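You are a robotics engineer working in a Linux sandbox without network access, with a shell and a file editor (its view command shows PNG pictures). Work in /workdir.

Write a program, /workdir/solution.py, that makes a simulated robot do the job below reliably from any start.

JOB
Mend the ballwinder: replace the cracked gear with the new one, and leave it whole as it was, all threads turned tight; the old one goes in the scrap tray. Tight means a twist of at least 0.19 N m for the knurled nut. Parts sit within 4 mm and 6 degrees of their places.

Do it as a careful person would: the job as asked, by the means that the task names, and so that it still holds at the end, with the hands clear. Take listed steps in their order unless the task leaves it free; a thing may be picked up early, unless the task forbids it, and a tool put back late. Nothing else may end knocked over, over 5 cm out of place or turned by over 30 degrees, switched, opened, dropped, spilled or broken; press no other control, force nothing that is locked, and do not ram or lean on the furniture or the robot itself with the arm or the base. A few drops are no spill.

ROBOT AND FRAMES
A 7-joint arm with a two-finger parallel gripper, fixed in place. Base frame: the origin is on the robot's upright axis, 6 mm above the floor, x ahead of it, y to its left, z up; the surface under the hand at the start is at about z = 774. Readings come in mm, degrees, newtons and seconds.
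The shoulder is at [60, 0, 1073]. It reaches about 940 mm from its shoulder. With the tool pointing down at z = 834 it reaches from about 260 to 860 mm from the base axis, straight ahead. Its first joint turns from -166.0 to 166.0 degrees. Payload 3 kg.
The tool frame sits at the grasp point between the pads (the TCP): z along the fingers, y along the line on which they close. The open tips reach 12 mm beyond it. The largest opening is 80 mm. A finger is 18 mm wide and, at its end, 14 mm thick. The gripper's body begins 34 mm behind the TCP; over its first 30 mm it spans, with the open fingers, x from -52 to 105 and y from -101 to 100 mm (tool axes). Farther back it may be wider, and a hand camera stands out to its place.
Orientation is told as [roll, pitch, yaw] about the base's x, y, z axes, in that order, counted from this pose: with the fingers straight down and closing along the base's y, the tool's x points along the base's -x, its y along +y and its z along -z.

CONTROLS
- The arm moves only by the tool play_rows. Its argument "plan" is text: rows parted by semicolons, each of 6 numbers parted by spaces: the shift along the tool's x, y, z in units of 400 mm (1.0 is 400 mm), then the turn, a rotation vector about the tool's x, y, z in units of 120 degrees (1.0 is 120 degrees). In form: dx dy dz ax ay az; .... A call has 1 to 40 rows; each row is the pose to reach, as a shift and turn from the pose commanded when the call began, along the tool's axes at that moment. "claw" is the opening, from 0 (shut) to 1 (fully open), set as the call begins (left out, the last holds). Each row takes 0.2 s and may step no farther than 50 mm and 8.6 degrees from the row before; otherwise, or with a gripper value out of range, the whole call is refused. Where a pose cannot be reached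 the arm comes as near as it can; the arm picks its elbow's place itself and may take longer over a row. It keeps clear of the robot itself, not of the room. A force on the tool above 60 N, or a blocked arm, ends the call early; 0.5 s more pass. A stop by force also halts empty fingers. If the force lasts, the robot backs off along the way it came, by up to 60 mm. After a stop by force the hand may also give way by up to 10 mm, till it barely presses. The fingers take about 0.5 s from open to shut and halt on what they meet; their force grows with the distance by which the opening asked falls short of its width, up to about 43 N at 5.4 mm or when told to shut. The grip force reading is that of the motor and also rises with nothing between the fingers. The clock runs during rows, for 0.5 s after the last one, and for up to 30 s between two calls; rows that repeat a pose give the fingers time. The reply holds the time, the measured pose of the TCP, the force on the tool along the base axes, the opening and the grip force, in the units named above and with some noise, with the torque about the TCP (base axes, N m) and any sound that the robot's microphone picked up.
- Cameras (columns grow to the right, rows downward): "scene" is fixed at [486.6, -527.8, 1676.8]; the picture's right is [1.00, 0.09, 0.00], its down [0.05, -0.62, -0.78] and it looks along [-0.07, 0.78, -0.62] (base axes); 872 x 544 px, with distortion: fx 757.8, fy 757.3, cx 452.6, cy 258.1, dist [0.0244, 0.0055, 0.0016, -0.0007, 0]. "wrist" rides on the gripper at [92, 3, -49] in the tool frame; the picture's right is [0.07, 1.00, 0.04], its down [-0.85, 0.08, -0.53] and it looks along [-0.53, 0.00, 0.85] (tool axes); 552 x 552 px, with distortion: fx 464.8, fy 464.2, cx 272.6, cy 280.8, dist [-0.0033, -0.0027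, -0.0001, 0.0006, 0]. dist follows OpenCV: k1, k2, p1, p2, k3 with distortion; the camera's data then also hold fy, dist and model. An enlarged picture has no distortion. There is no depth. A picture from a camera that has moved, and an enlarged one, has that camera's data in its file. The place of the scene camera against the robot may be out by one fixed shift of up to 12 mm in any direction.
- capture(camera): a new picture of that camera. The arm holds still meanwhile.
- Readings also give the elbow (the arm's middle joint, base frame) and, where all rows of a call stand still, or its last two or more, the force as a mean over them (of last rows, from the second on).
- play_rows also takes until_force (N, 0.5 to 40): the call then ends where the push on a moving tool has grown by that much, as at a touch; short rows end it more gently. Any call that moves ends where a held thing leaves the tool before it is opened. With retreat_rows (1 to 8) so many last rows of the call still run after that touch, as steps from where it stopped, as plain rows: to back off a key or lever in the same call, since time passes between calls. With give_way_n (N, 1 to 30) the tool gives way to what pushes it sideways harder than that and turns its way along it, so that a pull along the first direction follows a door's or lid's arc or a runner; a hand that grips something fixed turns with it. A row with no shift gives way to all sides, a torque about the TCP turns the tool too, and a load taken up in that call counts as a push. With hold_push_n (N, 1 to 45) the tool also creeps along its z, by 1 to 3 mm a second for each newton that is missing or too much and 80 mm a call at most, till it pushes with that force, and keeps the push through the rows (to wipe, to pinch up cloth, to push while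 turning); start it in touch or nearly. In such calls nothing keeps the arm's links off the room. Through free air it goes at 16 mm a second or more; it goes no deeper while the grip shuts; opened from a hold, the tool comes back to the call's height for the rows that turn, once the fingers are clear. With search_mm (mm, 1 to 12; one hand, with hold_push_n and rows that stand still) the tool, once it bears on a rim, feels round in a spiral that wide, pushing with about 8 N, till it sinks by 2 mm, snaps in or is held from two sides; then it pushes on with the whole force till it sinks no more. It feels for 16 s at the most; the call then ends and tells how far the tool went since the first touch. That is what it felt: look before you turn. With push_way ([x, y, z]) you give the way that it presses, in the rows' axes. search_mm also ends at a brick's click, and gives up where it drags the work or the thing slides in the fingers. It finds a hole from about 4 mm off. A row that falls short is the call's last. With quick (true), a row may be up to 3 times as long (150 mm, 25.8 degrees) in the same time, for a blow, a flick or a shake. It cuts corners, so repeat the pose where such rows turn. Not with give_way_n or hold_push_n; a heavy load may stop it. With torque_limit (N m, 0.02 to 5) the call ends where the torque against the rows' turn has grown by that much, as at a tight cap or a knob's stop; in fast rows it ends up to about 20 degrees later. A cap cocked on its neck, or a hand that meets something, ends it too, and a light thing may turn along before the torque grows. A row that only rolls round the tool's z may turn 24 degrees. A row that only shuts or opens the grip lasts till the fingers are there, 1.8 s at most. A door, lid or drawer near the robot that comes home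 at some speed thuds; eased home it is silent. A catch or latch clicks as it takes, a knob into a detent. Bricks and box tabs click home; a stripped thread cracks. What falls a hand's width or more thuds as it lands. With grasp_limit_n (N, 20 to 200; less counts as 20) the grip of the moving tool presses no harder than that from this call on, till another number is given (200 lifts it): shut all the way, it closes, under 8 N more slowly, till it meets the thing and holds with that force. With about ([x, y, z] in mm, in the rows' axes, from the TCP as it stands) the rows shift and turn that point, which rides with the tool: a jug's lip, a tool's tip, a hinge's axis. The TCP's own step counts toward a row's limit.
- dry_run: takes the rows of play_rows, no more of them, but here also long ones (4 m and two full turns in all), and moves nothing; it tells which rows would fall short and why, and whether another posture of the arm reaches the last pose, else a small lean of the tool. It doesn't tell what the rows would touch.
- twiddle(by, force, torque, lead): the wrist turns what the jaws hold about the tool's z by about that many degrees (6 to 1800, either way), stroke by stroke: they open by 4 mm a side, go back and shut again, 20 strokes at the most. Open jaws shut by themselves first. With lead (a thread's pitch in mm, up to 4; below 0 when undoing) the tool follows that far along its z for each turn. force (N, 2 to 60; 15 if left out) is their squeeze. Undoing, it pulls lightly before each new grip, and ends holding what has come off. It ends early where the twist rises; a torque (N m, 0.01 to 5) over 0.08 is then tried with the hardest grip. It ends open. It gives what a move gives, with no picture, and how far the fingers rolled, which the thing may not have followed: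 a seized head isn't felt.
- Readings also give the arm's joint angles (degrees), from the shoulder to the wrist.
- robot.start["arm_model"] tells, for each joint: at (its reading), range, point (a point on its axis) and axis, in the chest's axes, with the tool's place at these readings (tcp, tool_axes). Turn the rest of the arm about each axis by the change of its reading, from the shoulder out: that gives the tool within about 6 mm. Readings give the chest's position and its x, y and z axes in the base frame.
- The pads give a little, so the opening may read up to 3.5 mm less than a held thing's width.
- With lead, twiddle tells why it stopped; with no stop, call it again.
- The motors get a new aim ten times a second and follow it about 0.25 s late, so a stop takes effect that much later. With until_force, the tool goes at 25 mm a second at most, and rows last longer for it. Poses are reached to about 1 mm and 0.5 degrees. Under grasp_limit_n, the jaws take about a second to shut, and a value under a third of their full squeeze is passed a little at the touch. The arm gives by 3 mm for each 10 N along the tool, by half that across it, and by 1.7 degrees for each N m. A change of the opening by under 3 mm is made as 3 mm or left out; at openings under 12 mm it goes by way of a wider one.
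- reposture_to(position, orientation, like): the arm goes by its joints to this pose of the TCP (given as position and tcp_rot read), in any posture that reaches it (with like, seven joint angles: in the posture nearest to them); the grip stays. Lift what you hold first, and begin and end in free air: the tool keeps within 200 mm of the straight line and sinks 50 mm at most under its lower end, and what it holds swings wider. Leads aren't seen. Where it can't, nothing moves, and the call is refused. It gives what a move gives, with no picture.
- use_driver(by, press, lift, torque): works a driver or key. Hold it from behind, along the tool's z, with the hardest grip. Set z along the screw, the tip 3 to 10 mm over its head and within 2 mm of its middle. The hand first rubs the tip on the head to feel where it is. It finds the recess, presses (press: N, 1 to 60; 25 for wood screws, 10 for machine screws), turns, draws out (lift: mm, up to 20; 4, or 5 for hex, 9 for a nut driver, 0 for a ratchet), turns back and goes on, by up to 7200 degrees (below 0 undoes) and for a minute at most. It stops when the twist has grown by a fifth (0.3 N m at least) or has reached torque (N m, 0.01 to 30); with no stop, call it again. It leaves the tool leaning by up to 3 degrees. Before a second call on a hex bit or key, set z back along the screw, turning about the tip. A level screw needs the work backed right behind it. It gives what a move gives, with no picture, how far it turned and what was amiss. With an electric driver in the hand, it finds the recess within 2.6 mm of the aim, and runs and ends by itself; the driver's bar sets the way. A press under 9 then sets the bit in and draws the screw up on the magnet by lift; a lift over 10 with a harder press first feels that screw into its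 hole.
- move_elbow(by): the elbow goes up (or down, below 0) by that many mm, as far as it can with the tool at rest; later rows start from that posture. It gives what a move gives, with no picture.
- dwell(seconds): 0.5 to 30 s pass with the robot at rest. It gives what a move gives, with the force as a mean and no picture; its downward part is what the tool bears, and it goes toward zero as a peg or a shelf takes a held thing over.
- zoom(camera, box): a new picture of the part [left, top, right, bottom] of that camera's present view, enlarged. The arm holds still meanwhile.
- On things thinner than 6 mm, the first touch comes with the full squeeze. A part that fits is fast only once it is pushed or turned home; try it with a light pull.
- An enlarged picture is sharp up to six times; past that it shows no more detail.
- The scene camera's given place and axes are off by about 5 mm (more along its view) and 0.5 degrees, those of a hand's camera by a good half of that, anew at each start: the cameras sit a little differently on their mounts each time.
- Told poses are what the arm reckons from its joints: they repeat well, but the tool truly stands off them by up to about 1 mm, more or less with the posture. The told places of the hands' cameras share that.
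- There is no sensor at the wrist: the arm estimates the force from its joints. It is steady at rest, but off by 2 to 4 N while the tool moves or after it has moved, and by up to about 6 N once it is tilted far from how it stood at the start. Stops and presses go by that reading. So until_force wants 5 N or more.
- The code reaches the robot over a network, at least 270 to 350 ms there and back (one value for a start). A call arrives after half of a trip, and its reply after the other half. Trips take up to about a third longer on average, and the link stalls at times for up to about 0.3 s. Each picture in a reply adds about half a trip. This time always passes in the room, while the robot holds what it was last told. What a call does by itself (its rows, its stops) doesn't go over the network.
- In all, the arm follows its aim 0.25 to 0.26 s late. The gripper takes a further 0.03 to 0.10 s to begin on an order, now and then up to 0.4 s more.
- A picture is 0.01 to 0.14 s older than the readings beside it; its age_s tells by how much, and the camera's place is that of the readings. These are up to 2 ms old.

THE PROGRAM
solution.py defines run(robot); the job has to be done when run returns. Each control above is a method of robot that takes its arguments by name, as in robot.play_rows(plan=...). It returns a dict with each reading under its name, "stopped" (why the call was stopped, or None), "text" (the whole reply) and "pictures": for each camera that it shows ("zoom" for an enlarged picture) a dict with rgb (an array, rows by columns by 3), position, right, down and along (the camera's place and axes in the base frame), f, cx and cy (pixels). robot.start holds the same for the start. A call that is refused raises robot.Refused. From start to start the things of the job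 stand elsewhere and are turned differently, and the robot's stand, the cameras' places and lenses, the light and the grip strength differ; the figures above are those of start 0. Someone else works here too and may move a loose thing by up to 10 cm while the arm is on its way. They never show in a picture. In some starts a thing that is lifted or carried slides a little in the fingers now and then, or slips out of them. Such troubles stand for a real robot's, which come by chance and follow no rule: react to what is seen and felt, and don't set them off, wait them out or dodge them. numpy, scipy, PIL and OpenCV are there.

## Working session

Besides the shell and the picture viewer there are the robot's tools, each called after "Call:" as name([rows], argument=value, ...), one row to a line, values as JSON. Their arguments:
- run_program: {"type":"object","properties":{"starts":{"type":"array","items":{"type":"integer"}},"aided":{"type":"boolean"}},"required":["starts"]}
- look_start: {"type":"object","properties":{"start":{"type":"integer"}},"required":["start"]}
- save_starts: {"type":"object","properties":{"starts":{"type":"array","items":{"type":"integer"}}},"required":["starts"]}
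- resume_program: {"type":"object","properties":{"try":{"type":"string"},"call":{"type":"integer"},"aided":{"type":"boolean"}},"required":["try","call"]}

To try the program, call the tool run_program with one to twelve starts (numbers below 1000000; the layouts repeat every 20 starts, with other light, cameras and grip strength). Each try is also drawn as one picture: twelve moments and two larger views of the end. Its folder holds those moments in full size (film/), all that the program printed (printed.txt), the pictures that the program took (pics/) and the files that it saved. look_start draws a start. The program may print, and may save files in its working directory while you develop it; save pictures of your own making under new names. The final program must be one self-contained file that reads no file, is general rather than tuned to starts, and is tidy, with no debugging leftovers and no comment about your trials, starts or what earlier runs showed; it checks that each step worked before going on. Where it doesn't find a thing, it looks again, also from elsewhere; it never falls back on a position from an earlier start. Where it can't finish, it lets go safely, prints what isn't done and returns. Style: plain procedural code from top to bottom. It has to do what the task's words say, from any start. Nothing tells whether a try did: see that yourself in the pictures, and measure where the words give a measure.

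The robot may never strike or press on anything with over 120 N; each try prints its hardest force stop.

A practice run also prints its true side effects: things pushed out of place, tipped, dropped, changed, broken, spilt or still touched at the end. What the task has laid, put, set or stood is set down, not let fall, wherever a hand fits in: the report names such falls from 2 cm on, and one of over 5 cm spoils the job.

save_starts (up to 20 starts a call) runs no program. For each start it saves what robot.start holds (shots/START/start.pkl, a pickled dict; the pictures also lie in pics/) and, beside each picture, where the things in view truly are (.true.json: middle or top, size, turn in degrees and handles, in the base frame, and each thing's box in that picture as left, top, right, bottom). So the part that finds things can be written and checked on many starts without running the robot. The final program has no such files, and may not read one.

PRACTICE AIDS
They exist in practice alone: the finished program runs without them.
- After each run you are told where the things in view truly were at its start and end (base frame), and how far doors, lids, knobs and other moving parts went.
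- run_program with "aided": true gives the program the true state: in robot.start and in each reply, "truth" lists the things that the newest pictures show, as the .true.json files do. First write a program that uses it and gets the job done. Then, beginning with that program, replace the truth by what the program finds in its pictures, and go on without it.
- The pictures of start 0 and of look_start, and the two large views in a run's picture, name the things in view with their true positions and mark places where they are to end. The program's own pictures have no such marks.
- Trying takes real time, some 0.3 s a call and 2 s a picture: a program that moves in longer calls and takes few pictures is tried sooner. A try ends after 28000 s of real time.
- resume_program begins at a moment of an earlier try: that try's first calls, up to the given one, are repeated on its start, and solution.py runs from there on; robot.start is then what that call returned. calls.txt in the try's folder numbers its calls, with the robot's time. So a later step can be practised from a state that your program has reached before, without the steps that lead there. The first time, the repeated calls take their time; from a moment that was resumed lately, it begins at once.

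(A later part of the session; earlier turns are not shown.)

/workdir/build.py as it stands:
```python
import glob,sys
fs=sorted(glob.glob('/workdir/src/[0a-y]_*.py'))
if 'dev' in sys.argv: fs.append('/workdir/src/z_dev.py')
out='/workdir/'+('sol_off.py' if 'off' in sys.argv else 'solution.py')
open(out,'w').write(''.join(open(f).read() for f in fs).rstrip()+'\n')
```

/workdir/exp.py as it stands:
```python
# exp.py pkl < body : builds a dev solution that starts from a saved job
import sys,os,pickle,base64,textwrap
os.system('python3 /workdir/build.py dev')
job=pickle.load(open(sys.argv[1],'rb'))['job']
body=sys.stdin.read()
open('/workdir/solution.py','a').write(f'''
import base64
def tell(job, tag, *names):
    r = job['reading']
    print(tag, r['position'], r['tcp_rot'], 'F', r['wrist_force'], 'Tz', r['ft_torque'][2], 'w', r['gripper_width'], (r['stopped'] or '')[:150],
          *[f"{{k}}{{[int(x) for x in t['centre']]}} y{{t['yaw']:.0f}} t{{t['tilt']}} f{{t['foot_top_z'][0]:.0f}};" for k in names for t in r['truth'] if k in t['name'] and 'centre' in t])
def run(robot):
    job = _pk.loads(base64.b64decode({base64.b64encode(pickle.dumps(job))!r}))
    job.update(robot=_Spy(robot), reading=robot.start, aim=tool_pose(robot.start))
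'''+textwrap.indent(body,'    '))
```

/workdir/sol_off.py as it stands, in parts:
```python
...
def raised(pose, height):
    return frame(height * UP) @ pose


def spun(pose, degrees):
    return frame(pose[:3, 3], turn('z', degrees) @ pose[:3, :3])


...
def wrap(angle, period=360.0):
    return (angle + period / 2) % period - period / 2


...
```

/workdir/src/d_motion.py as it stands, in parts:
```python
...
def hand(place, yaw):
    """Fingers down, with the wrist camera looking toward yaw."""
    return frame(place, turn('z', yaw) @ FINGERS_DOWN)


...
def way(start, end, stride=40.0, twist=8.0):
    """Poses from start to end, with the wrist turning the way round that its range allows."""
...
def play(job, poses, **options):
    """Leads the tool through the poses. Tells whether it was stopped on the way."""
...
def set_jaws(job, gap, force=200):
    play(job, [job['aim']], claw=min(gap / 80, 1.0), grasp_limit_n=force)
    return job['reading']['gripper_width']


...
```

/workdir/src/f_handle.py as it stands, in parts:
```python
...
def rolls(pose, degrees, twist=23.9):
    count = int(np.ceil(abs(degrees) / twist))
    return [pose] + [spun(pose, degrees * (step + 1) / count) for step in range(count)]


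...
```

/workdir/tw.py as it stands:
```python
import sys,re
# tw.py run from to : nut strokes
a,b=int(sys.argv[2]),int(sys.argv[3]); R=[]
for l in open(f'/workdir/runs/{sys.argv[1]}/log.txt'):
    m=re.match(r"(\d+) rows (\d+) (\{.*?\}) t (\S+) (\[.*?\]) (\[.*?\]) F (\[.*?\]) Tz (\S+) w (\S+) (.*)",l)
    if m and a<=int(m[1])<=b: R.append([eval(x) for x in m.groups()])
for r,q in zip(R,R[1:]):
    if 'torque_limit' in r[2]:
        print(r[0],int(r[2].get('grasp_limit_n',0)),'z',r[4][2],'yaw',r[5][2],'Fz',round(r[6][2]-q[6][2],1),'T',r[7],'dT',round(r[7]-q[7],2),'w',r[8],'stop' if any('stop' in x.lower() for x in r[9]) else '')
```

Call:
run_program(starts=[204,205,206,207,208,209,210,211], aided=true)

```text
start 204: the program ran to its end; ended at 977 s after 403 calls; force stops 0; side effects: none; picture: runs/050_start204/film.png
truly, at the start (base frame, mm): ballwinder base middle [285.0, 643.0, 839.0], turned -20.0 degrees; large gear middle [227.0, 664.0, 841.0], turned -20.0 degrees; new gear middle [473.0, 595.0, 809.0], turned -175.0 degrees; gear cover middle [273.0, 647.0, 845.0], turned -20.0 degrees; winding spool middle [320.0, 630.0, 881.0], turned -20.0 degrees; crank middle [205.0, 672.0, 877.0], turned 160.0 degrees; knurled nut middle [227.0, 664.0, 877.0], turned -20.0 degrees; scrap top [79.0, 709.0, 802.0], turned 144.0 degrees; small orange t-shirt middle [-165.0, 543.0, 806.0], its own corners (two of the hem, then the upper outer ends) [[-86.0, 538.0, 776.0], [-158.0, 538.0, 776.0], [-202.0, 647.0, 775.0], [-120.0, 460.0, 775.0]], the middle of its top edge [-245.0, 575.0, 779.0], 20% lying open; scrap tray middle [79.0, 709.0, 808.0], turned 144.0 degrees
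truly, at the end (base frame, mm): ballwinder base middle [285.0, 642.0, 839.0], turned -20.0 degrees; large gear middle [227.0, 664.0, 841.0], turned -21.0 degrees; gear cover middle [274.0, 647.0, 845.0], turned -21.0 degrees; winding spool middle [320.0, 629.0, 881.0], turned -18.0 degrees; crank middle [206.0, 672.0, 877.0], turned 159.0 degrees; knurled nut middle [227.0, 664.0, 877.0], turned 89.0 degrees; cracked gear middle [79.0, 710.0, 813.0], turned 54.0 degrees; scrap top [79.0, 710.0, 802.0], turned 144.0 degrees; purple project board middle [320.0, 648.0, 786.0], turned -4.0 degrees; scrap tray middle [79.0, 710.0, 808.0], turned 144.0 degrees; ballwinder leaflet middle [244.0, 981.0, 907.0], turned -7.0 degrees; iron heat dial middle [-60.0, 877.0, 853.0], turned to 0.0 degrees (shut 0.0, open 270.0); starch bottle trigger middle [525.0, 938.0, 955.0], turned to -0.0 degrees (shut 0.0, open 20.0); iron middle [-62.0, 862.0, 850.0], turned 83.0 degrees
truly, parts that move: iron heat dial turns from 0 (shut) to 270 (open) degrees: 0 at the start, 0 to 0 on the way, 0 at the end; starch bottle trigger turns from 0 (shut) to 20 (open) degrees: -0 at the start, -0 to -0 on the way, -0 at the end; presser foot lever turns from 0 (shut) to 50 (open) degrees: 48 at the start, 48 to 48 on the way, 48 at the end
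scale 1.025 true 1.028 err [ 0.8 -0.   0.2] yaw -0.4 mount [-1.1 -0.3  2.8 -0.2 -0.1  0.1] board [-0. -1.] -0.1 [610. 216.] [607.0, 213.0, 23.0]
The ballwinder is mended and the cracked gear is in the scrap tray.

start 205: the program ran to its end; ended at 821 s after 360 calls; force stops 0; side effects: none; picture: runs/050_start205/film.png
truly, at the start (base frame, mm): ballwinder base middle [552.0, 344.0, 835.0], turned -35.0 degrees; large gear middle [504.0, 378.0, 836.0], turned -35.0 degrees; new gear middle [648.0, 149.0, 805.0], turned -153.0 degrees; gear cover middle [542.0, 351.0, 840.0], turned -35.0 degrees; winding spool middle [581.0, 324.0, 875.0], turned -35.0 degrees; crank middle [485.0, 391.0, 871.0], turned 145.0 degrees; knurled nut middle [504.0, 378.0, 871.0], turned -35.0 degrees; purple project board middle [581.0, 325.0, 783.0], turned -46.0 degrees
truly, at the end (base frame, mm): ballwinder base middle [551.0, 344.0, 835.0], turned -35.0 degrees; large gear middle [503.0, 377.0, 836.0], turned -35.0 degrees; gear cover middle [542.0, 351.0, 840.0], turned -35.0 degrees; winding spool middle [580.0, 323.0, 875.0], turned -34.0 degrees; crank middle [485.0, 390.0, 871.0], turned 144.0 degrees; knurled nut middle [503.0, 378.0, 871.0], turned 8.0 degrees; cracked gear middle [448.0, 517.0, 809.0], turned 12.0 degrees; purple project board middle [581.0, 325.0, 783.0], turned -46.0 degrees; scrap tray middle [447.0, 516.0, 805.0], turned 12.0 degrees; ballwinder leaflet middle [709.0, 652.0, 904.0], turned -45.0 degrees; starch bottle trigger middle [898.0, 477.0, 952.0], turned to -0.0 degrees (shut 0.0, open 20.0); iron heat dial middle [405.0, 756.0, 851.0], turned to 0.0 degrees (shut 0.0, open 270.0)
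truly, parts that move: iron heat dial turns from 0 (shut) to 270 (open) degrees: 0 at the start, 0 to 0 on the way, 0 at the end; starch bottle trigger turns from 0 (shut) to 20 (open) degrees: -0 at the start, -0 to -0 on the way, -0 at the end; bobbin winder start key slides from 0 (shut) to 2 (open) mm: -0 at the start, -0 to -0 on the way, -0 at the end
scale 0.980 true 0.983 err [0.1 0.3 1. ] yaw -0.1 mount [-1.5  3.9  2.1 -0.  -0.1  0.1] board [-1.  0.] -0.0 [588. 228.] [585.0, 225.0, 23.0]
The ballwinder is mended and the cracked gear is in the scrap tray.

start 206: the program ran to its end; ended at 957 s after 421 calls; force stops 0; side effects: none; picture: runs/050_start206/film.png
truly, at the start (base frame, mm): ballwinder base middle [592.0, -48.0, 840.0], turned -104.0 degrees; large gear middle [606.0, 9.0, 842.0], turned -104.0 degrees; new gear middle [568.0, -241.0, 811.0], turned -89.0 degrees; gear cover middle [595.0, -36.0, 845.0], turned -104.0 degrees; winding spool middle [584.0, -82.0, 880.0], turned -104.0 degrees; crank middle [611.0, 31.0, 876.0], turned 76.0 degrees; knurled nut middle [606.0, 9.0, 876.0], turned -103.0 degrees; scrap top [675.0, 155.0, 804.0], turned -89.0 degrees; purple project board middle [623.0, -81.0, 789.0], turned -89.0 degrees
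truly, at the end (base frame, mm): ballwinder base middle [594.0, -47.0, 840.0], turned -104.0 degrees; large gear middle [608.0, 10.0, 841.0], turned -104.0 degrees; gear cover middle [597.0, -36.0, 845.0], turned -104.0 degrees; winding spool middle [586.0, -80.0, 880.0], turned -103.0 degrees; crank middle [612.0, 31.0, 876.0], turned 76.0 degrees; knurled nut middle [607.0, 10.0, 876.0], turned 30.0 degrees; cracked gear middle [677.0, 156.0, 814.0], turned -88.0 degrees; scrap top [677.0, 154.0, 804.0], turned -89.0 degrees; purple project board middle [625.0, -81.0, 789.0], turned -89.0 degrees; scrap tray middle [677.0, 154.0, 810.0], turned -89.0 degrees; ballwinder leaflet middle [915.0, 45.0, 910.0], turned -86.0 degrees; iron heat dial middle [753.0, 323.0, 856.0], turned to 0.0 degrees (shut 0.0, open 270.0); starch bottle trigger middle [939.0, -239.0, 957.0], turned to -0.0 degrees (shut 0.0, open 20.0); iron middle [738.0, 322.0, 853.0], turned 4.0 degrees
truly, parts that move: iron heat dial turns from 0 (shut) to 270 (open) degrees: 0 at the start, 0 to 0 on the way, 0 at the end; starch bottle trigger turns from 0 (shut) to 20 (open) degrees: -0 at the start, -0 to -0 on the way, -0 at the end; bobbin winder start key slides from 0 (shut) to 2 (open) mm: -0 at the start, -0 to -0 on the way, -0 at the end
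scale 0.976 true 0.978 err [-0.3 -0.3  0.7] yaw 0.5 mount [ 3.4  2.2 -3.7  0.1  0.2 -0.1] board [-1.  0.] 0.4 [582. 229.] [581.0, 226.0, 23.0]
The ballwinder is mended and the cracked gear is in the scrap tray.

start 207: the program ran to its end; ended at 899 s after 384 calls; force stops 0; side effects: none; picture: runs/050_start207/film.png
truly, at the start (base frame, mm): ballwinder base middle [523.0, 500.0, 849.0], turned -37.0 degrees; large gear middle [475.0, 536.0, 851.0], turned -37.0 degrees; new gear middle [665.0, 313.0, 819.0], turned 74.0 degrees; gear cover middle [514.0, 507.0, 854.0], turned -37.0 degrees; winding spool middle [552.0, 478.0, 890.0], turned -37.0 degrees; crank middle [457.0, 550.0, 886.0], turned 143.0 degrees; knurled nut middle [475.0, 536.0, 886.0], turned -37.0 degrees; scrap top [415.0, 670.0, 812.0], turned -146.0 degrees
truly, at the end (base frame, mm): ballwinder base middle [524.0, 501.0, 849.0], turned -38.0 degrees; large gear middle [476.0, 538.0, 851.0], turned -39.0 degrees; gear cover middle [515.0, 509.0, 854.0], turned -38.0 degrees; winding spool middle [553.0, 479.0, 890.0], turned -35.0 degrees; crank middle [459.0, 551.0, 886.0], turned 141.0 degrees; knurled nut middle [476.0, 538.0, 886.0], turned 63.0 degrees; cracked gear middle [417.0, 671.0, 823.0], turned 36.0 degrees; scrap top [415.0, 670.0, 812.0], turned -146.0 degrees; purple project board middle [563.0, 470.0, 796.0], turned -42.0 degrees; scrap tray middle [415.0, 670.0, 818.0], turned -146.0 degrees; ballwinder leaflet middle [688.0, 779.0, 917.0], turned -40.0 degrees; iron heat dial middle [376.0, 860.0, 863.0], turned to 0.0 degrees (shut 0.0, open 270.0); iron middle [367.0, 848.0, 860.0], turned 50.0 degrees
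truly, parts that move: iron heat dial turns from 0 (shut) to 270 (open) degrees: 0 at the start, 0 to 0 on the way, 0 at the end; starch bottle trigger turns from 0 (shut) to 20 (open) degrees: -0 at the start, -0 to -0 on the way, -0 at the end; bobbin winder start key slides from 0 (shut) to 2 (open) mm: -0 at the start, -0 to -0 on the way, -0 at the end
scale 0.999 true 1.000 err [-0.3 -0.3  1.2] yaw -0.3 mount [ 0.5 -0.9 -1.6 -0.1  0.2  0.2] board [-0. -1.] 0.2 [592. 216.] [590.0, 213.0, 24.0]
The ballwinder is mended and the cracked gear is in the scrap tray.

start 208: the program ran to its end; ended at 931 s after 418 calls; force stops 0; side effects: none; picture: runs/050_start208/film.png
truly, at the start (base frame, mm): ballwinder base middle [226.0, 609.0, 845.0], turned -21.0 degrees; large gear middle [169.0, 630.0, 847.0], turned -21.0 degrees; new gear middle [453.0, 526.0, 815.0], turned 16.0 degrees; gear cover middle [215.0, 613.0, 851.0], turned -21.0 degrees; winding spool middle [260.0, 596.0, 886.0], turned -21.0 degrees; crank middle [148.0, 638.0, 882.0], turned 159.0 degrees; knurled nut middle [169.0, 630.0, 882.0], turned -20.0 degrees; scrap top [60.0, 691.0, 808.0], turned -122.0 degrees
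truly, at the end (base frame, mm): ballwinder base middle [224.0, 607.0, 845.0], turned -20.0 degrees; large gear middle [168.0, 628.0, 847.0], turned -19.0 degrees; gear cover middle [213.0, 612.0, 851.0], turned -20.0 degrees; winding spool middle [258.0, 595.0, 886.0], turned -18.0 degrees; crank middle [147.0, 635.0, 882.0], turned 161.0 degrees; knurled nut middle [167.0, 628.0, 882.0], turned -2.0 degrees; cracked gear middle [60.0, 691.0, 819.0], turned -14.0 degrees; scrap top [60.0, 691.0, 808.0], turned -123.0 degrees; scrap tray middle [60.0, 691.0, 814.0], turned -123.0 degrees; purple project board middle [289.0, 632.0, 792.0], turned -8.0 degrees; ballwinder leaflet middle [193.0, 950.0, 913.0], turned -5.0 degrees; iron heat dial middle [-109.0, 838.0, 860.0], turned to 0.0 degrees (shut 0.0, open 270.0); iron middle [-110.0, 823.0, 856.0], turned 85.0 degrees; starch bottle trigger middle [427.0, 957.0, 961.0], turned to -0.0 degrees (shut 0.0, open 20.0); tape measure middle [498.0, 795.0, 812.0], turned -23.0 degrees
truly, parts that move: iron heat dial turns from 0 (shut) to 270 (open) degrees: 0 at the start, 0 to 0 on the way, 0 at the end; starch bottle trigger turns from 0 (shut) to 20 (open) degrees: -0 at the start, -0 to -0 on the way, -0 at the end; bobbin winder start key slides from 0 (shut) to 2 (open) mm: -0 at the start, -0 to -0 on the way, -0 at the end
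scale 1.003 true 1.006 err [-0.3 -0.3  1.1] yaw 0.5 mount [ 1.5 -0.9 -3.6  0.1  0.1  0.3] board [ 0. -1.] 0.0 [600. 221.] [598.0, 217.0, 24.0]
The ballwinder is mended and the cracked gear is in the scrap tray.

start 209: the program ran to its end; ended at 960 s after 427 calls; force stops 0; side effects: none; picture: runs/050_start209/film.png
truly, at the start (base frame, mm): ballwinder base middle [581.0, 301.0, 837.0], turned -70.0 degrees; large gear middle [560.0, 359.0, 839.0], turned -70.0 degrees; new gear middle [653.0, 113.0, 806.0], turned -36.0 degrees; gear cover middle [577.0, 312.0, 843.0], turned -70.0 degrees; winding spool middle [594.0, 266.0, 879.0], turned -70.0 degrees; crank middle [552.0, 380.0, 875.0], turned 110.0 degrees; knurled nut middle [560.0, 359.0, 875.0], turned -70.0 degrees; scrap top [460.0, 495.0, 800.0], turned -121.0 degrees; purple project board middle [586.0, 286.0, 784.0], turned -48.0 degrees
truly, at the end (base frame, mm): ballwinder base middle [583.0, 301.0, 837.0], turned -71.0 degrees; large gear middle [562.0, 359.0, 839.0], turned -71.0 degrees; gear cover middle [580.0, 313.0, 843.0], turned -71.0 degrees; winding spool middle [596.0, 267.0, 879.0], turned -72.0 degrees; crank middle [555.0, 381.0, 875.0], turned 109.0 degrees; knurled nut middle [562.0, 360.0, 875.0], turned -75.0 degrees; cracked gear middle [462.0, 497.0, 811.0], turned -31.0 degrees; scrap top [461.0, 496.0, 800.0], turned -121.0 degrees; purple project board middle [587.0, 287.0, 784.0], turned -48.0 degrees; scrap tray middle [461.0, 496.0, 806.0], turned -121.0 degrees; ballwinder leaflet middle [750.0, 569.0, 904.0], turned -45.0 degrees; iron heat dial middle [447.0, 676.0, 851.0], turned to 0.0 degrees (shut 0.0, open 270.0);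 iron middle [436.0, 665.0, 847.0], turned 45.0 degrees
truly, parts that move: iron heat dial turns from 0 (shut) to 270 (open) degrees: 0 at the start, 0 to 0 on the way, 0 at the end; starch bottle trigger turns from 0 (shut) to 20 (open) degrees: -0 at the start, -0 to -0 on the way, -0 at the end
scale 1.020 true 1.022 err [0.9 0.8 0.1] yaw 0.3 mount [ 2.5 -1.3 -0.2 -0.   0.3 -0.2] board [-0. -0.] 0.8 [585. 225.] [582.0, 221.0, 24.0]
The ballwinder is mended and the cracked gear is in the scrap tray.

start 210: the program ran to its end; ended at 2937 s after 1145 calls; force stops 0; side effects: none; picture: runs/050_start210/film.png
truly, at the start (base frame, mm): ballwinder base middle [580.0, 473.0, 853.0], turned -23.0 degrees; large gear middle [523.0, 498.0, 855.0], turned -23.0 degrees; new gear middle [671.0, 281.0, 823.0], turned -86.0 degrees; gear cover middle [569.0, 478.0, 859.0], turned -23.0 degrees; winding spool middle [614.0, 458.0, 896.0], turned -23.0 degrees; crank middle [502.0, 507.0, 891.0], turned 157.0 degrees; knurled nut middle [523.0, 497.0, 892.0], turned -23.0 degrees; scrap top [477.0, 629.0, 816.0], turned -1.0 degrees; small orange t-shirt middle [148.0, 651.0, 820.0], its own corners (two of the hem, then the upper outer ends) [[208.0, 599.0, 790.0], [151.0, 643.0, 790.0], [182.0, 756.0, 790.0], [134.0, 558.0, 790.0]], the middle of its top edge [104.0, 726.0, 794.0], 20% lying open; scrap tray middle [477.0, 629.0, 822.0], turned -1.0 degrees
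truly, at the end (base frame, mm): ballwinder base middle [494.0, 481.0, 852.0], turned -161.0 degrees; large gear middle [552.0, 502.0, 855.0], turned -161.0 degrees; gear cover middle [506.0, 485.0, 858.0], turned -160.0 degrees; winding spool middle [458.0, 468.0, 894.0], turned -168.0 degrees; crank middle [573.0, 509.0, 891.0], turned 18.0 degrees; knurled nut middle [552.0, 501.0, 891.0], turned 2.0 degrees; cracked gear middle [478.0, 630.0, 827.0], turned -1.0 degrees; scrap top [478.0, 630.0, 816.0], turned -1.0 degrees; scrap tray middle [478.0, 630.0, 822.0], turned -1.0 degrees; purple project board middle [610.0, 447.0, 800.0], turned -42.0 degrees; small orange t-shirt middle [148.0, 651.0, 820.0], its own corners (two of the hem, then the upper outer ends) [[208.0, 599.0, 790.0], [151.0, 643.0, 790.0], [182.0, 756.0, 790.0], [134.0, 558.0, 790.0]], the middle of its top edge [104.0, 726.0, 794.0], 20% lying open
truly, parts that move: iron heat dial turns from 0 (shut) to 270 (open) degrees: 0 at the start, 0 to 0 on the way, 0 at the end; starch bottle trigger turns from 0 (shut) to 20 (open) degrees: -0 at the start, -0 to -0 on the way, -0 at the end; bobbin winder start key slides from 0 (shut) to 2 (open) mm: -0 at the start, -0 to -0 on the way, -0 at the end
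scale 1.033 true 1.033 err [ 0.2 -0.6 -1. ] yaw -0.3 mount [-2.  -2.1  6.4 -0.2 -0.1 -0.2] board [ 0. -2.] 0.4 [590. 227.] [586.0, 220.0, 23.0]
call 377 Trouble: the fingers lost the nut.
call 444 Trouble: the winder was not found.
call 512 Trouble: the winder was not found.
call 637 Trouble: the winder was not found.
call 700 Trouble: the winder was not found.
call 763 Trouble: the winder was not found.
call 826 Trouble: the winder was not found.
call 889 Trouble: the winder was not found.
call 952 Trouble: the winder was not found.
call 1015 Trouble: the winder was not found.
call 1078 Trouble: the winder was not found.
call 1141 Trouble: the winder was not found.
Not done: fasten the nut.

start 211: the program ran to its end; ended at 1947 s after 668 calls; force stops 0; side effects: none; picture: runs/050_start211/film.png
truly, at the start (base frame, mm): 
truly, at the end (base frame, mm): ballwinder base middle [578.0, -145.0, 845.0], turned -67.0 degrees; large gear middle [554.0, -89.0, 847.0], turned -67.0 degrees; gear cover middle [574.0, -134.0, 851.0], turned -67.0 degrees; winding spool middle [594.0, -179.0, 887.0], turned -69.0 degrees; crank middle [545.0, -69.0, 882.0], turned 112.0 degrees; knurled nut middle [554.0, -89.0, 883.0], turned -6.0 degrees; cracked gear middle [627.0, 62.0, 819.0], turned -9.0 degrees; scrap top [627.0, 61.0, 808.0], turned -99.0 degrees; purple project board middle [576.0, -184.0, 792.0], turned -89.0 degrees; scrap tray middle [627.0, 61.0, 814.0], turned -99.0 degrees; ballwinder leaflet middle [883.0, -104.0, 913.0], turned -91.0 degrees; iron heat dial middle [747.0, 188.0, 860.0], turned to 0.0 degrees (shut 0.0, open 270.0); iron middle [732.0, 188.0, 856.0], turned -1.0 degrees
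truly, parts that move: iron heat dial turns from 0 (shut) to 270 (open) degrees: 0 at the start, 0 to 0 on the way, 0 at the end; starch bottle trigger turns from 0 (shut) to 20 (open) degrees: -0 at the start, -0 to -0 on the way, -0 at the end
scale 1.020 true 1.022 err [ 0.4 -0.1  0.2] yaw 0.5 mount [ 0.6 -1.7 -1.4 -0.2 -0.3  0.4] board [-0. -1.] 0.3 [580. 231.] [580.0, 228.0, 23.0]
call 185 Trouble: the fingers did not close on the cover.
call 330 Trouble: the crank was not found.
call 403 Trouble: the crank was not found.
The ballwinder is mended and the cracked gear is in the scrap tray.
```

```bash
cd /workdir; cat tw.sh; cat lg.py; grep -n ">> screw_on" runs/050_start210/log.txt; awk '/>> screw_on/{f=1} f{print} /lost the nut/{exit}' runs/050_start210/log.txt | sed -E "s/'grasp_limit_n'/g/; s/'torque_limit'/tl/; s/'claw'/c/; s/rows //" | cut -c1-190 | head -120
```

```text
python3 /workdir/tw.py $1 $2 $3 | awk '{printf "%s:%s z%d y%d F%d dT%s w%s%s| ", $1,($2==200?"H":"l"),$4*10%1000,$6,$8,$12,$14,($15=="stop"?"S":"")}'; echo
import sys,re
# compact log view: lg.py run [from_call to_call] [-r for rows]
run=sys.argv[1]; a=int(sys.argv[2]) if len(sys.argv)>2 else 0; b=int(sys.argv[3]) if len(sys.argv)>3 else 9999
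rows='-r' in sys.argv; n=0
out=''
for l in open(f'/workdir/runs/{run}/log.txt'):
    m=re.match(r'(\d+) (rows|picture)',l)
    if m: n=int(m[1])
    if not a<=n<=b: continue
    l=re.sub(r'\s+',' ',l).strip().replace('[ ','[').replace(' ]',']').replace("'",'').replace(',','').replace(' []','').replace(' {}','')
    if m and m[2]=='rows':
        if rows: out+='\n'+l[:230]
    elif m: out+=f' |p{n}'
    elif l.startswith('>>'): out+=f'\n{n} '+l
    else: out+='; '+l
print(out)
401:>> screw_on
>> screw_on
244 13 {c: 0.45} t 586.2 [523.9, 496.1, 966.1] [0.1, 0.2, 25.5] F [-0.1, -0.7, -1.4] Tz 0.01 w 35.5 []
245 17 {'until_force': 8.0} t 590.5 [523.5, 497.0, 904.2] [0.1, 0.2, 25.4] F [0.1, -0.8, 1.2] Tz 0.16 w 35.5 []
   lower 0.0
246 1 {} t 591.5 [523.6, 497.0, 904.6] [0.1, 0.2, 25.4] F [0.0, -0.7, 1.3] Tz 0.13 w 35.5 ['mean force: [0.14, -0.85, 1.3]']
247 13 {c: 0.0, g: 20.0, tl: 0.25} t 596.4 [523.4, 495.9, 904.3] [0.0, -0.1, -62.8] F [-1.4, -0.7, 4.7] Tz 0.1 w 27.0 []
248 1 {c: 0.45, g: 200.0} t 598.1 [523.4, 495.8, 904.2] [0.0, -0.1, -62.8] F [-0.3, -0.3, 0.6] Tz 0.09 w 36.0 ['mean force: [-0.18, -0.13, 0.57]']
249 5 {} t 600.0 [523.8, 495.9, 903.6] [-0.2, -0.2, 25.9] F [0.4, 0.2, 0.0] Tz 0.09 w 36.0 []
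250 13 {c: 0.0, g: 20.0, tl: 0.25} t 604.1 [523.4, 496.4, 903.5] [0.0, -0.1, -63.0] F [-0.1, 0.0, 1.9] Tz 0.13 w 27.0 []
251 1 {c: 0.45, g: 200.0} t 605.3 [523.4, 496.3, 902.6] [0.0, -0.1, -63.0] F [0.0, 0.2, 0.5] Tz 0.14 w 36.0 ['mean force: [-0.05, 0.25, 0.86]']
252 5 {} t 607.2 [523.7, 495.9, 903.5] [-0.2, -0.1, 26.1] F [0.9, -0.5, -0.1] Tz 0.04 w 36.0 []
253 13 {c: 0.0, g: 20.0, tl: 0.25} t 611.2 [523.4, 495.8, 903.8] [0.0, -0.2, -62.9] F [-0.8, -3.0, 4.4] Tz 0.1 w 27.0 []
254 1 {c: 0.45, g: 200.0} t 612.8 [523.3, 495.9, 901.9] [0.0, -0.1, -62.8] F [-0.8, 0.0, 0.2] Tz 0.12 w 36.0 ['mean force: [-0.77, -0.64, 0.73]']
255 5 {} t 614.6 [523.3, 496.9, 903.5] [-0.2, -0.2, 25.8] F [-0.2, 1.0, 1.0] Tz -0.05 w 36.0 []
256 13 {c: 0.0, g: 20.0, tl: 0.25} t 619.9 [523.9, 496.0, 903.5] [-0.1, -0.1, -63.0] F [-1.7, -2.0, 5.6] Tz -0.03 w 27.2 []
257 1 {c: 0.45, g: 200.0} t 621.6 [523.9, 496.0, 903.4] [-0.1, -0.1, -62.9] F [-0.8, -0.6, 1.5] Tz 0.0 w 36.2 ['mean force: [-0.65, -0.63, 1.65]']
258 5 {} t 623.4 [523.0, 496.8, 903.6] [-0.2, -0.1, 25.7] F [-0.7, -0.3, 0.4] Tz 0.15 w 36.2 []
259 13 {c: 0.0, g: 20.0, tl: 0.25} t 627.5 [523.5, 496.6, 903.4] [-0.1, -0.2, -63.0] F [-1.8, -0.6, 4.4] Tz 0.09 w 27.0 []
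260 1 {c: 0.45, g: 200.0} t 628.8 [523.6, 496.5, 901.9] [0.1, 0.0, -63.1] F [-0.5, 0.6, -0.6] Tz 0.13 w 36.0 ['mean force: [-0.69, 0.25, 0.68]']
261 5 {} t 630.6 [523.0, 496.6, 903.1] [0.0, 0.0, 25.7] F [-0.3, -0.7, -0.4] Tz -0.07 w 36.0 []
262 13 {c: 0.0, g: 20.0, tl: 0.25} t 635.8 [523.5, 496.9, 902.9] [0.0, -0.2, -63.2] F [-2.1, 0.3, 2.9] Tz -0.02 w 26.8 []
263 1 {c: 0.45, g: 200.0} t 637.4 [523.8, 496.3, 901.5] [0.0, -0.2, -63.2] F [0.2, 0.5, 0.2] Tz 0.09 w 35.8 ['mean force: [-0.03, 0.56, 0.53]']
264 5 {} t 639.4 [523.6, 496.5, 902.7] [-0.2, -0.1, 25.5] F [-0.1, -1.7, -0.7] Tz 0.0 w 35.8 []
265 13 {c: 0.0, g: 20.0, tl: 0.25} t 644.2 [523.7, 496.5, 902.8] [-0.1, -0.2, -63.1] F [-0.3, -0.5, 3.2] Tz 0.09 w 26.8 []
266 1 {c: 0.45, g: 200.0} t 645.8 [523.8, 496.2, 901.5] [-0.1, -0.2, -63.1] F [-0.7, -0.5, 0.3] Tz 0.13 w 35.8 ['mean force: [-0.62, -0.37, 0.82]']
267 5 {} t 647.7 [523.0, 497.1, 903.0] [-0.2, -0.1, 26.1] F [0.0, 0.0, 0.0] Tz 0.05 w 35.8 []
268 13 {c: 0.0, g: 20.0, tl: 0.25} t 651.7 [523.8, 496.3, 902.5] [0.0, -0.2, -63.0] F [0.8, -0.6, 2.3] Tz -0.04 w 26.8 []
269 1 {c: 0.45, g: 200.0} t 653.0 [523.6, 496.1, 900.8] [0.1, 0.2, -63.0] F [0.0, -0.2, 1.2] Tz -0.02 w 35.8 ['mean force: [0.53, -0.25, 0.9]']
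270 5 {} t 654.8 [523.8, 496.0, 902.5] [0.1, -0.1, 26.0] F [0.2, 0.1, -0.4] Tz 0.09 w 35.8 []
271 13 {c: 0.0, g: 20.0, tl: 0.25} t 659.3 [523.6, 496.1, 902.5] [0.1, -0.2, -63.1] F [0.0, -2.0, 3.5] Tz 0.01 w 26.6 []
272 1 {c: 0.45, g: 200.0} t 660.9 [524.0, 496.2, 900.9] [0.1, -0.2, -63.1] F [0.1, -1.3, 0.5] Tz 0.13 w 35.6 ['mean force: [0.31, -1.26, 0.79]']
273 5 {} t 662.8 [523.5, 496.3, 902.3] [0.0, -0.2, 25.7] F [-0.2, -0.3, 0.5] Tz -0.03 w 35.6 []
274 13 {c: 0.0, g: 20.0, tl: 0.25} t 667.2 [523.5, 496.5, 902.1] [0.0, -0.2, -63.2] F [1.5, -0.3, 2.6] Tz 0.14 w 26.6 []
275 1 {c: 0.45, g: 200.0} t 668.5 [523.5, 496.3, 900.7] [0.0, -0.2, -63.2] F [-0.1, -1.1, 0.6] Tz 0.18 w 35.6 ['mean force: [0.36, -0.72, 0.84]']
276 5 {} t 670.3 [523.7, 496.5, 902.4] [-0.1, -0.2, 26.0] F [-0.2, -1.0, 0.2] Tz 0.09 w 35.6 []
277 13 {c: 0.0, g: 20.0, tl: 0.25} t 674.2 [523.8, 496.5, 902.0] [0.0, -0.2, -63.1] F [1.9, 0.7, 3.2] Tz 0.02 w 26.5 []
278 1 {c: 0.45, g: 200.0} t 675.4 [523.3, 496.2, 900.6] [0.0, -0.2, -63.0] F [0.3, -1.5, 0.5] Tz 0.07 w 36.5 ['mean force: [0.83, -0.61, 1.33]']
279 5 {} t 677.3 [523.5, 496.6, 901.6] [-0.2, -0.2, 26.0] F [-0.3, -0.6, 0.7] Tz 0.01 w 36.5 []
280 13 {c: 0.0, g: 20.0, tl: 0.25} t 681.9 [523.7, 496.5, 901.6] [-0.1, -0.2, -63.0] F [0.0, -0.5, 4.7] Tz -0.04 w 26.3 []
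281 1 {c: 0.45, g: 200.0} t 683.2 [523.3, 496.2, 900.1] [0.0, 0.0, -63.1] F [-0.2, -0.9, 0.4] Tz 0.03 w 36.4 ['mean force: [0.4, -0.07, 1.36]']
282 5 {} t 685.0 [523.2, 496.8, 901.6] [-0.1, 0.0, 25.9] F [-1.0, 0.0, 0.2] Tz -0.01 w 36.4 []
283 13 {c: 0.0, g: 20.0, tl: 0.25} t 689.7 [523.7, 496.6, 901.6] [-0.1, -0.1, -63.0] F [-0.2, -1.8, 3.9] Tz 0.08 w 26.1 []
284 1 {c: 0.45, g: 200.0} t 690.8 [523.7, 496.8, 900.0] [-0.1, -0.1, -63.0] F [0.9, 0.1, 0.0] Tz 0.1 w 36.2 ['mean force: [0.62, -0.49, 1.17]']
285 5 {} t 692.6 [523.1, 496.5, 901.5] [-0.2, -0.1, 25.7] F [0.0, -0.7, -0.2] Tz 0.05 w 36.2 []
286 13 {c: 0.0, g: 20.0, tl: 0.25} t 696.7 [523.6, 496.7, 901.4] [-0.1, -0.1, -62.8] F [-2.6, -0.3, 4.2] Tz 0.05 w 25.9 []
287 1 {c: 0.45, g: 200.0} t 697.9 [523.9, 496.6, 899.8] [-0.1, -0.1, -62.9] F [1.2, -0.4, 1.1] Tz 0.07 w 36.0 ['mean force: [-0.22, -0.19, 1.71]']
288 5 {} t 699.8 [522.7, 496.2, 901.4] [-0.3, -0.1, 25.8] F [1.0, 0.7, -0.1] Tz 0.04 w 36.0 []
289 13 {c: 0.0, g: 20.0, tl: 0.25} t 704.5 [523.2, 496.6, 901.4] [0.0, -0.2, -63.1] F [0.3, -0.2, 3.8] Tz 0.18 w 25.7 []
290 1 {c: 0.45, g: 200.0} t 706.1 [523.2, 496.6, 901.4] [-0.1, -0.2, -63.2] F [1.2, -0.3, 0.6] Tz 0.13 w 35.6 ['mean force: [0.98, -0.15, 0.57]']
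291 5 {} t 708.0 [522.8, 496.3, 901.4] [-0.2, -0.2, 25.9] F [-0.9, 0.0, -0.1] Tz 0.07 w 35.6 []
292 13 {c: 0.0, g: 20.0, tl: 0.25} t 712.0 [523.2, 496.6, 901.1] [-0.1, -0.3, -63.4] F [-2.0, 0.0, 3.3] Tz 0.11 w 25.4 []
293 1 {c: 0.45, g: 200.0} t 713.5 [523.5, 496.5, 901.0] [0.0, -0.3, -63.5] F [-0.1, 0.1, -0.9] Tz 0.12 w 35.5 ['mean force: [-0.11, 0.25, -0.71]']
294 5 {} t 715.4 [523.5, 496.0, 900.9] [0.0, -0.1, 25.7] F [0.5, -1.2, 0.7] Tz 0.06 w 35.5 []
295 13 {c: 0.0, g: 20.0, tl: 0.25} t 719.4 [523.6, 496.7, 900.8] [0.2, -0.1, -63.1] F [-0.4, -1.8, 3.3] Tz 0.05 w 25.2 []
296 1 {c: 0.45, g: 200.0} t 720.7 [523.6, 496.5, 898.7] [0.2, -0.1, -63.1] F [0.6, 0.1, 1.0] Tz 0.09 w 36.2 ['mean force: [0.41, -0.02, 1.27]']
297 5 {} t 722.5 [524.0, 496.3, 900.4] [0.1, -0.1, 25.7] F [-0.3, -0.2, -0.5] Tz 0.02 w 36.2 []
298 13 {c: 0.0, g: 20.0, tl: 0.25} t 727.4 [523.8, 496.4, 900.3] [0.1, -0.2, -63.4] F [-0.6, -1.1, 2.9] Tz 0.03 w 25.2 []
299 1 {c: 0.45, g: 200.0} t 728.7 [523.3, 496.1, 898.7] [0.1, -0.2, -62.9] F [-0.4, -0.6, 0.6] Tz 0.13 w 36.2 ['mean force: [-0.39, -0.67, 1.07]']
300 5 {} t 730.5 [523.9, 496.5, 900.9] [0.0, -0.2, 25.8] F [0.6, -0.3, 0.7] Tz -0.04 w 36.2 []
301 13 {c: 0.0, g: 20.0, tl: 0.25} t 734.6 [523.6, 496.5, 900.7] [0.0, -0.2, -62.9] F [-0.9, -3.0, 4.4] Tz -0.08 w 25.2 []
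302 1 {c: 0.45, g: 200.0} t 735.7 [523.6, 496.4, 898.6] [0.0, -0.2, -62.9] F [-0.7, -1.0, 0.1] Tz 0.07 w 36.2 ['mean force: [-0.73, -1.59, 1.31]']
303 5 {} t 737.6 [523.7, 496.0, 900.1] [-0.1, -0.2, 25.8] F [0.9, -1.2, 1.2] Tz 0.03 w 36.2 []
304 13 {c: 0.0, g: 20.0, tl: 0.25} t 741.6 [523.7, 496.6, 900.2] [0.0, -0.2, -48.4] F [2.7, 0.4, 0.9] Tz -0.19 w 25.2 ['stopped in row 13: the torque grew by the amount asked; the commanded 
305 1 {c: 0.45, g: 200.0} t 742.7 [523.7, 496.8, 900.3] [0.0, -0.2, -48.3] F [0.2, 0.4, 0.3] Tz -0.01 w 36.2 ['mean force: [0.25, 0.13, 0.42]']
306 1 {} t 743.7 [523.5, 496.9, 898.8] [0.0, -0.2, -48.4] F [1.0, -0.2, 0.3] Tz 0.04 w 36.2 []
307 6 {c: 0.0, g: 200.0, tl: 0.8} t 746.0 [523.5, 497.1, 899.0] [0.0, -0.2, -52.5] F [-1.4, -1.0, 4.7] Tz 0.22 w 24.8 []
308 1 {c: 0.45, g: 200.0} t 747.2 [523.6, 496.7, 896.5] [0.0, -0.2, -53.4] F [0.4, -1.6, 1.1] Tz 0.05 w 35.8 ['mean force: [0.33, -0.8, 1.86]']
309 1 {} t 748.3 [523.6, 496.8, 898.9] [0.0, -0.2, -53.3] F [1.4, -1.3, 0.0] Tz -0.05 w 35.8 []
310 6 {c: 0.0, g: 200.0, tl: 0.8} t 750.6 [523.8, 496.8, 898.7] [0.0, -0.2, -57.8] F [1.9, -1.6, 2.2] Tz 0.22 w 24.8 []
   BASE 310 [-1. -4.  0. -4.]
311 1 {c: 0.45, g: 200.0} t 751.8 [523.4, 496.1, 896.4] [0.0, -0.1, -58.1] F [0.5, 0.5, -0.4] Tz 0.05 w 35.8 ['mean force: [0.56, 0.24, 1.1]']
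312 3 {} t 753.3 [522.8, 496.5, 898.6] [0.0, -0.2, -12.7] F [-0.4, 0.8, -0.6] Tz 0.01 w 35.8 []
313 6 {c: 0.0, g: 200.0, tl: 0.8} t 755.6 [523.2, 496.9, 898.8] [0.0, -0.3, -17.8] F [1.1, 0.1, 5.7] Tz 0.2 w 24.8 []
   BASE 313 [-1. -3.  0. -3.]
314 1 {c: 0.45, g: 200.0} t 757.6 [522.8, 496.5, 898.7] [-0.1, -0.2, -18.0] F [-0.1, 1.0, 0.1] Tz 0.03 w 35.8 ['mean force: [-0.28, 0.78, 0.11]']
315 1 {} t 758.8 [522.8, 496.5, 898.8] [-0.1, -0.2, -18.0] F [-0.1, 1.1, 0.1] Tz 0.05 w 35.8 []
316 6 {c: 0.0, g: 200.0, tl: 0.8} t 761.1 [523.8, 497.2, 898.8] [0.0, -0.3, -22.8] F [1.2, 0.6, 4.0] Tz 0.27 w 24.8 []
   BASE 316 [-2. -4.  0. -4.]
317 1 {c: 0.45, g: 200.0} t 763.0 [523.5, 497.0, 898.7] [-0.1, -0.2, -23.0] F [0.0, 0.9, -0.1] Tz 0.03 w 35.8 ['mean force: [-0.27, 0.41, 0.26]']
318 1 {} t 764.0 [523.5, 497.0, 898.8] [-0.1, -0.2, -23.0] F [-0.1, 0.9, -0.1] Tz 0.03 w 35.8 []
319 6 {c: 0.0, g: 200.0, tl: 0.8} t 766.3 [524.0, 496.7, 898.6] [-0.1, -0.3, -27.7] F [2.7, 2.7, -0.1] Tz 0.19 w 24.8 []
   BASE 319 [-3. -4.  0. -5.]
320 1 {c: 0.45, g: 200.0} t 768.4 [523.9, 496.9, 898.6] [0.0, -0.3, -28.1] F [0.2, -0.9, 0.9] Tz 0.02 w 35.8 ['mean force: [0.12, -0.94, 0.93]']
321 1 {} t 769.4 [523.9, 496.9, 898.6] [0.0, -0.3, -28.1] F [0.1, -0.8, 1.0] Tz 0.05 w 35.8 []
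322 6 {c: 0.0, g: 200.0, tl: 0.8} t 771.7 [523.7, 496.6, 898.5] [0.0, 0.0, -32.9] F [2.5, 2.0, 0.9] Tz 0.21 w 24.8 []
   BASE 322 [-3. -4.  0. -4.]
323 1 {c: 0.45, g: 200.0} t 773.2 [523.6, 496.2, 898.4] [0.0, 0.0, -33.3] F [0.7, -0.6, 0.3] Tz 0.01 w 35.8 ['mean force: [0.36, -0.62, 0.43]']
324 1 {} t 774.2 [523.6, 496.3, 898.5] [0.0, 0.0, -33.2] F [0.6, -0.7, 0.2] Tz 0.04 w 35.8 []
325 6 {c: 0.0, g: 200.0, tl: 0.8} t 776.5 [523.7, 496.4, 898.6] [0.0, -0.1, -37.9] F [2.4, 0.0, 2.4] Tz 0.28 w 24.8 []
   BASE 325 [-4. -4.  0. -5.]
326 1 {c: 0.45, g: 200.0} t 778.2 [523.2, 496.3, 898.5] [-0.1, -0.1, -37.9] F [0.5, -1.2, 0.6] Tz 0.02 w 35.8 ['mean force: [0.46, -1.06, 0.83]']
327 1 {} t 779.3 [523.2, 496.3, 898.6] [-0.1, -0.1, -37.9] F [0.5, -1.1, 0.6] Tz 0.01 w 35.8 []
328 6 {c: 0.0, g: 200.0, tl: 0.8} t 781.5 [524.0, 497.2, 898.8] [0.0, -0.2, -43.0] F [-1.2, -0.5, 1.2] Tz 0.07 w 24.8 []
   BASE 328 [-4. -2.  0. -4.]
329 1 {c: 0.45, g: 200.0} t 782.8 [523.6, 495.9, 896.4] [-0.1, -0.1, -43.1] F [1.7, 0.1, -0.5] Tz 0.14 w 35.8 ['mean force: [1.36, 0.05, 1.1]']
330 1 {} t 783.9 [523.4, 495.9, 899.1] [0.0, -0.1, -43.1] F [1.2, -0.5, -0.2] Tz -0.01 w 35.8 []
331 6 {c: 0.0, g: 200.0, tl: 0.8} t 786.1 [523.9, 496.3, 898.8] [-0.1, -0.2, -47.9] F [-0.8, -3.5, 4.5] Tz 0.11 w 24.8 []
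   BASE 331 [-4. -3.  0. -5.]
332 1 {c: 0.45, g: 200.0} t 787.2 [523.9, 496.6, 896.5] [-0.1, -0.2, -48.0] F [1.4, -0.4, 1.2] Tz 0.07 w 35.8 ['mean force: [1.14, -0.58, 1.81]']
333 1 {} t 788.2 [523.8, 496.8, 899.0] [0.0, -0.2, -48.0] F [0.1, -2.6, 0.1] Tz -0.1 w 35.8 []
334 6 {c: 0.0, g: 200.0, tl: 0.8} t 790.5 [523.0, 496.5, 898.7] [-0.1, -0.2, -53.0] F [-0.5, -0.1, 3.6] Tz -0.07 w 24.8 []
   BASE 334 [-5. -3.  0. -4.]
335 1 {c: 0.45, g: 200.0} t 791.8 [523.2, 496.9, 896.5] [0.0, -0.2, -53.2] F [0.5, -0.5, 0.0] Tz 0.0 w 35.8 ['mean force: [0.56, -0.54, 1.06]']
336 5 {} t 793.7 [523.5, 496.3, 901.5] [-0.6, -0.2, 26.0] F [-1.8, -0.8, 5.3] Tz -0.12 w 35.8 []
   BASE 336 [10.  3.  0.  4.]
337 13 {c: 0.0, g: 20.0, tl: 0.25} t 796.3 [524.7, 496.0, 900.7] [-0.4, -0.3, 24.4] F [0.8, 0.3, 0.9] Tz 0.4 w 26.8 ['stopped in row 7: the torque grew by the amount asked; the commanded pos
338 1 {c: 0.45, g: 200.0} t 797.5 [524.2, 496.3, 900.5] [-0.4, -0.3, 23.7] F [-0.6, 0.5, -0.2] Tz 0.1 w 35.8 ['mean force: [-0.01, 0.23, 0.08]']
339 1 {} t 798.6 [523.1, 496.6, 900.7] [-0.3, 0.0, 23.6] F [-1.1, -1.4, 0.5] Tz 0.03 w 35.8 []
340 6 {c: 0.0, g: 200.0, tl: 0.8} t 800.9 [522.9, 497.3, 900.3] [-0.4, 0.1, 18.8] F [-0.6, -4.6, 9.6] Tz -0.03 w 26.5 []
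   BASE 340 [-3.  1.  0. -3.]
341 1 {c: 0.45, g: 200.0} t 803.0 [522.6, 496.1, 900.5] [-0.5, 0.1, 18.4] F [1.1, 0.0, 0.6] Tz 0.15 w 36.5 ['mean force: [1.04, -0.06, 1.06]']
342 1 {} t 804.0 [522.6, 496.6, 900.8] [-0.3, 0.1, 18.7] F [0.5, 0.4, 3.2] Tz 0.09 w 36.5 []
343 6 {c: 0.0, g: 200.0, tl: 0.8} t 806.3 [523.9, 496.6, 900.6] [-0.4, 0.0, 14.1] F [-1.6, -0.2, 9.0] Tz 0.34 w 26.5 []
   BASE 343 [-4. -4.  0. -5.]
344 1 {c: 0.45, g: 200.0} t 808.4 [524.1, 495.5, 900.3] [-0.5, 0.1, 13.7] F [1.6, -0.6, 1.0] Tz 0.01 w 36.5 ['mean force: [1.12, -0.43, 1.23]']
345 1 {} t 809.5 [522.9, 495.9, 899.4] [-0.5, 0.1, 13.7] F [0.3, -0.2, 0.6] Tz 0.03 w 36.5 []
346 6 {c: 0.0, g: 200.0, tl: 0.8} t 811.7 [522.9, 497.4, 899.9] [0.1, -0.2, 9.1] F [1.7, -0.3, 6.9] Tz 0.04 w 26.3 []
   BASE 346 [-5. -1.  0. -5.]
347 1 {c: 0.45, g: 200.0} t 813.4 [522.8, 497.5, 899.9] [0.1, -0.2, 9.0] F [1.8, 0.7, 0.6] Tz -0.05 w 36.2 ['mean force: [1.88, 0.17, 0.82]']
348 1 {} t 814.5 [522.5, 496.5, 898.7] [-0.4, 0.0, 8.5] F [0.6, 0.0, 0.1] Tz -0.05 w 36.2 []
```

```bash
cd /workdir; cat tw.py; for s in 204 205 206 207 208 209 211; do n=$(awk '/>> screw_on/{f=1} f&&/rows/{print $1; exit}' runs/050_start$s/log.txt); echo "$s: $(sh tw.sh 050_start$s $n 9999 | tr '|' '\n' | tail -7 | tr '\n' '|')"; grep BASE runs/050_start$s/log.txt; done
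```

```text
import sys,re
# tw.py run from to : nut strokes
a,b=int(sys.argv[2]),int(sys.argv[3]); R=[]
for l in open(f'/workdir/runs/{sys.argv[1]}/log.txt'):
    m=re.match(r"(\d+) rows (\d+) (\{.*?\}) t (\S+) (\[.*?\]) (\[.*?\]) F (\[.*?\]) Tz (\S+) w (\S+) (.*)",l)
    if m and a<=int(m[1])<=b: R.append([eval(x) for x in m.groups()])
for r,q in zip(R,R[1:]):
    if 'torque_limit' in r[2]:
        print(r[0],int(r[2].get('grasp_limit_n',0)),'z',r[4][2],'yaw',r[5][2],'Fz',round(r[6][2]-q[6][2],1),'T',r[7],'dT',round(r[7]-q[7],2),'w',r[8],'stop' if any('stop' in x.lower() for x in r[9]) else '')
204:  379:l z859 y-34 F3 dT0.01 w25.1| 382:l z857 y-34 F3 dT-0.02 w25.8| 385:l z850 y-10 F0 dT0.03 w25.2S| 388:H z861 y-14 F7 dT0.18 w24.6| 391:H z860 y-19 F6 dT0.31 w24.6| 394:H z859 y-24 F3 dT0.27 w24.6| |
205:  336:l z807 y-70 F3 dT-0.04 w25.5| 339:l z805 y-69 F2 dT-0.06 w25.8| 342:l z809 y9 F0 dT0.19 w25.2S| 345:H z807 y4 F7 dT0.29 w24.4| 348:H z807 y0 F7 dT0.26 w24.4| 351:H z807 y-5 F6 dT0.41 w24.4| |
206:  397:H z834 y-100 F3 dT0.06 w23.5| 400:H z835 y-105 F4 dT0.11 w23.5| 403:H z839 y-65 F7 dT0.11 w23.5| 406:l z834 y-73 F0 dT-0.08 w24.1S| 409:H z834 y-77 F4 dT0.26 w23.5| 412:H z842 y-82 F5 dT0.36 w23.5| |
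207:  360:l z958 y-57 F4 dT-0.01 w25.6| 363:l z949 y-57 F3 dT0.0 w25.9| 366:l z950 y-35 F0 dT-0.06 w24.5S| 369:H z951 y-39 F5 dT0.28 w24.1| 372:H z950 y-44 F5 dT0.27 w24.1| 375:H z948 y-49 F2 dT0.3 w24.1| |
208:  394:H z918 y10 F4 dT0.02 w24.8| 397:H z918 y5 F4 dT0.09 w24.8| 400:H z915 y0 F1 dT0.11 w24.8| 403:l z922 y25 F0 dT0.12 w25.2S| 406:H z911 y21 F6 dT0.48 w24.5| 409:H z910 y16 F3 dT0.49 w24.5| |
209:  403:l z847 y-52 F0 dT-0.08 w26.8S| 406:H z832 y-56 F3 dT0.11 w26.6| 409:H z828 y-61 F6 dT0.01 w26.7| 412:H z830 y-66 F6 dT0.25 w26.7| 415:H z829 y-71 F2 dT0.28 w26.7| 418:H z831 y-30 F4 dT0.41 w26.6| |
211:  644:l z912 y-112 F3 dT-0.02 w26.5| 647:l z907 y-83 F0 dT-0.1 w26.9S| 650:H z918 y-87 F9 dT0.23 w26.2| 653:H z918 y-92 F8 dT0.15 w26.0| 656:H z918 y-97 F9 dT0.41 w26.0| 659:H z918 y-102 F6 dT0.4 w26.0| |
```

```bash
cd /workdir && ls runs/050_start210/p2[34]*.pkl; python3 exp.py runs/050_start210/p243.pkl <<'E'
def t(tag):
    r = job['reading']; T = {x['name']: x for x in r['truth']}
    print(tag, 't', r['time'], 'z', r['position'][2], 'yaw', r['tcp_rot'][2], 'F', r['wrist_force'], 'Tz', r['ft_torque'][2], 'w', r['gripper_width'], 'base', T['ballwinder base']['yaw'], 'nut-base', wrap(T['knurled nut']['yaw'] - T['large gear']['yaw']), (r['stopped'] or '')[:60])
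job['aim'] = rest = hand((523.6, 496.6, 899.8), 25.8)
play(job, [rest] * 2); t('free')
set_jaws(job, 0); t('grip')
down = raised(rest, -7)
play(job, way(rest, down, 2) + [down] * 2); t('push')
for k in range(1, 10):
    play(job, rolls(job['aim'], -10, 5)); t('turn')
set_jaws(job, 36); t('open')
play(job, [spun(rest, -90)] + rolls(spun(rest, -90), 90) + [rest]); t('back')
set_jaws(job, 0); t('grip')
play(job, way(rest, down, 2) + [down] * 2); t('push')
for k in range(1, 8):
    play(job, rolls(job['aim'], -5, 5)); t('turn')
play(job, [raised(job['aim'], 7)] * 2); t('up')
set_jaws(job, 36); t('open')
E
```

```text
runs/050_start210/p232.pkl
runs/050_start210/p243.pkl
```

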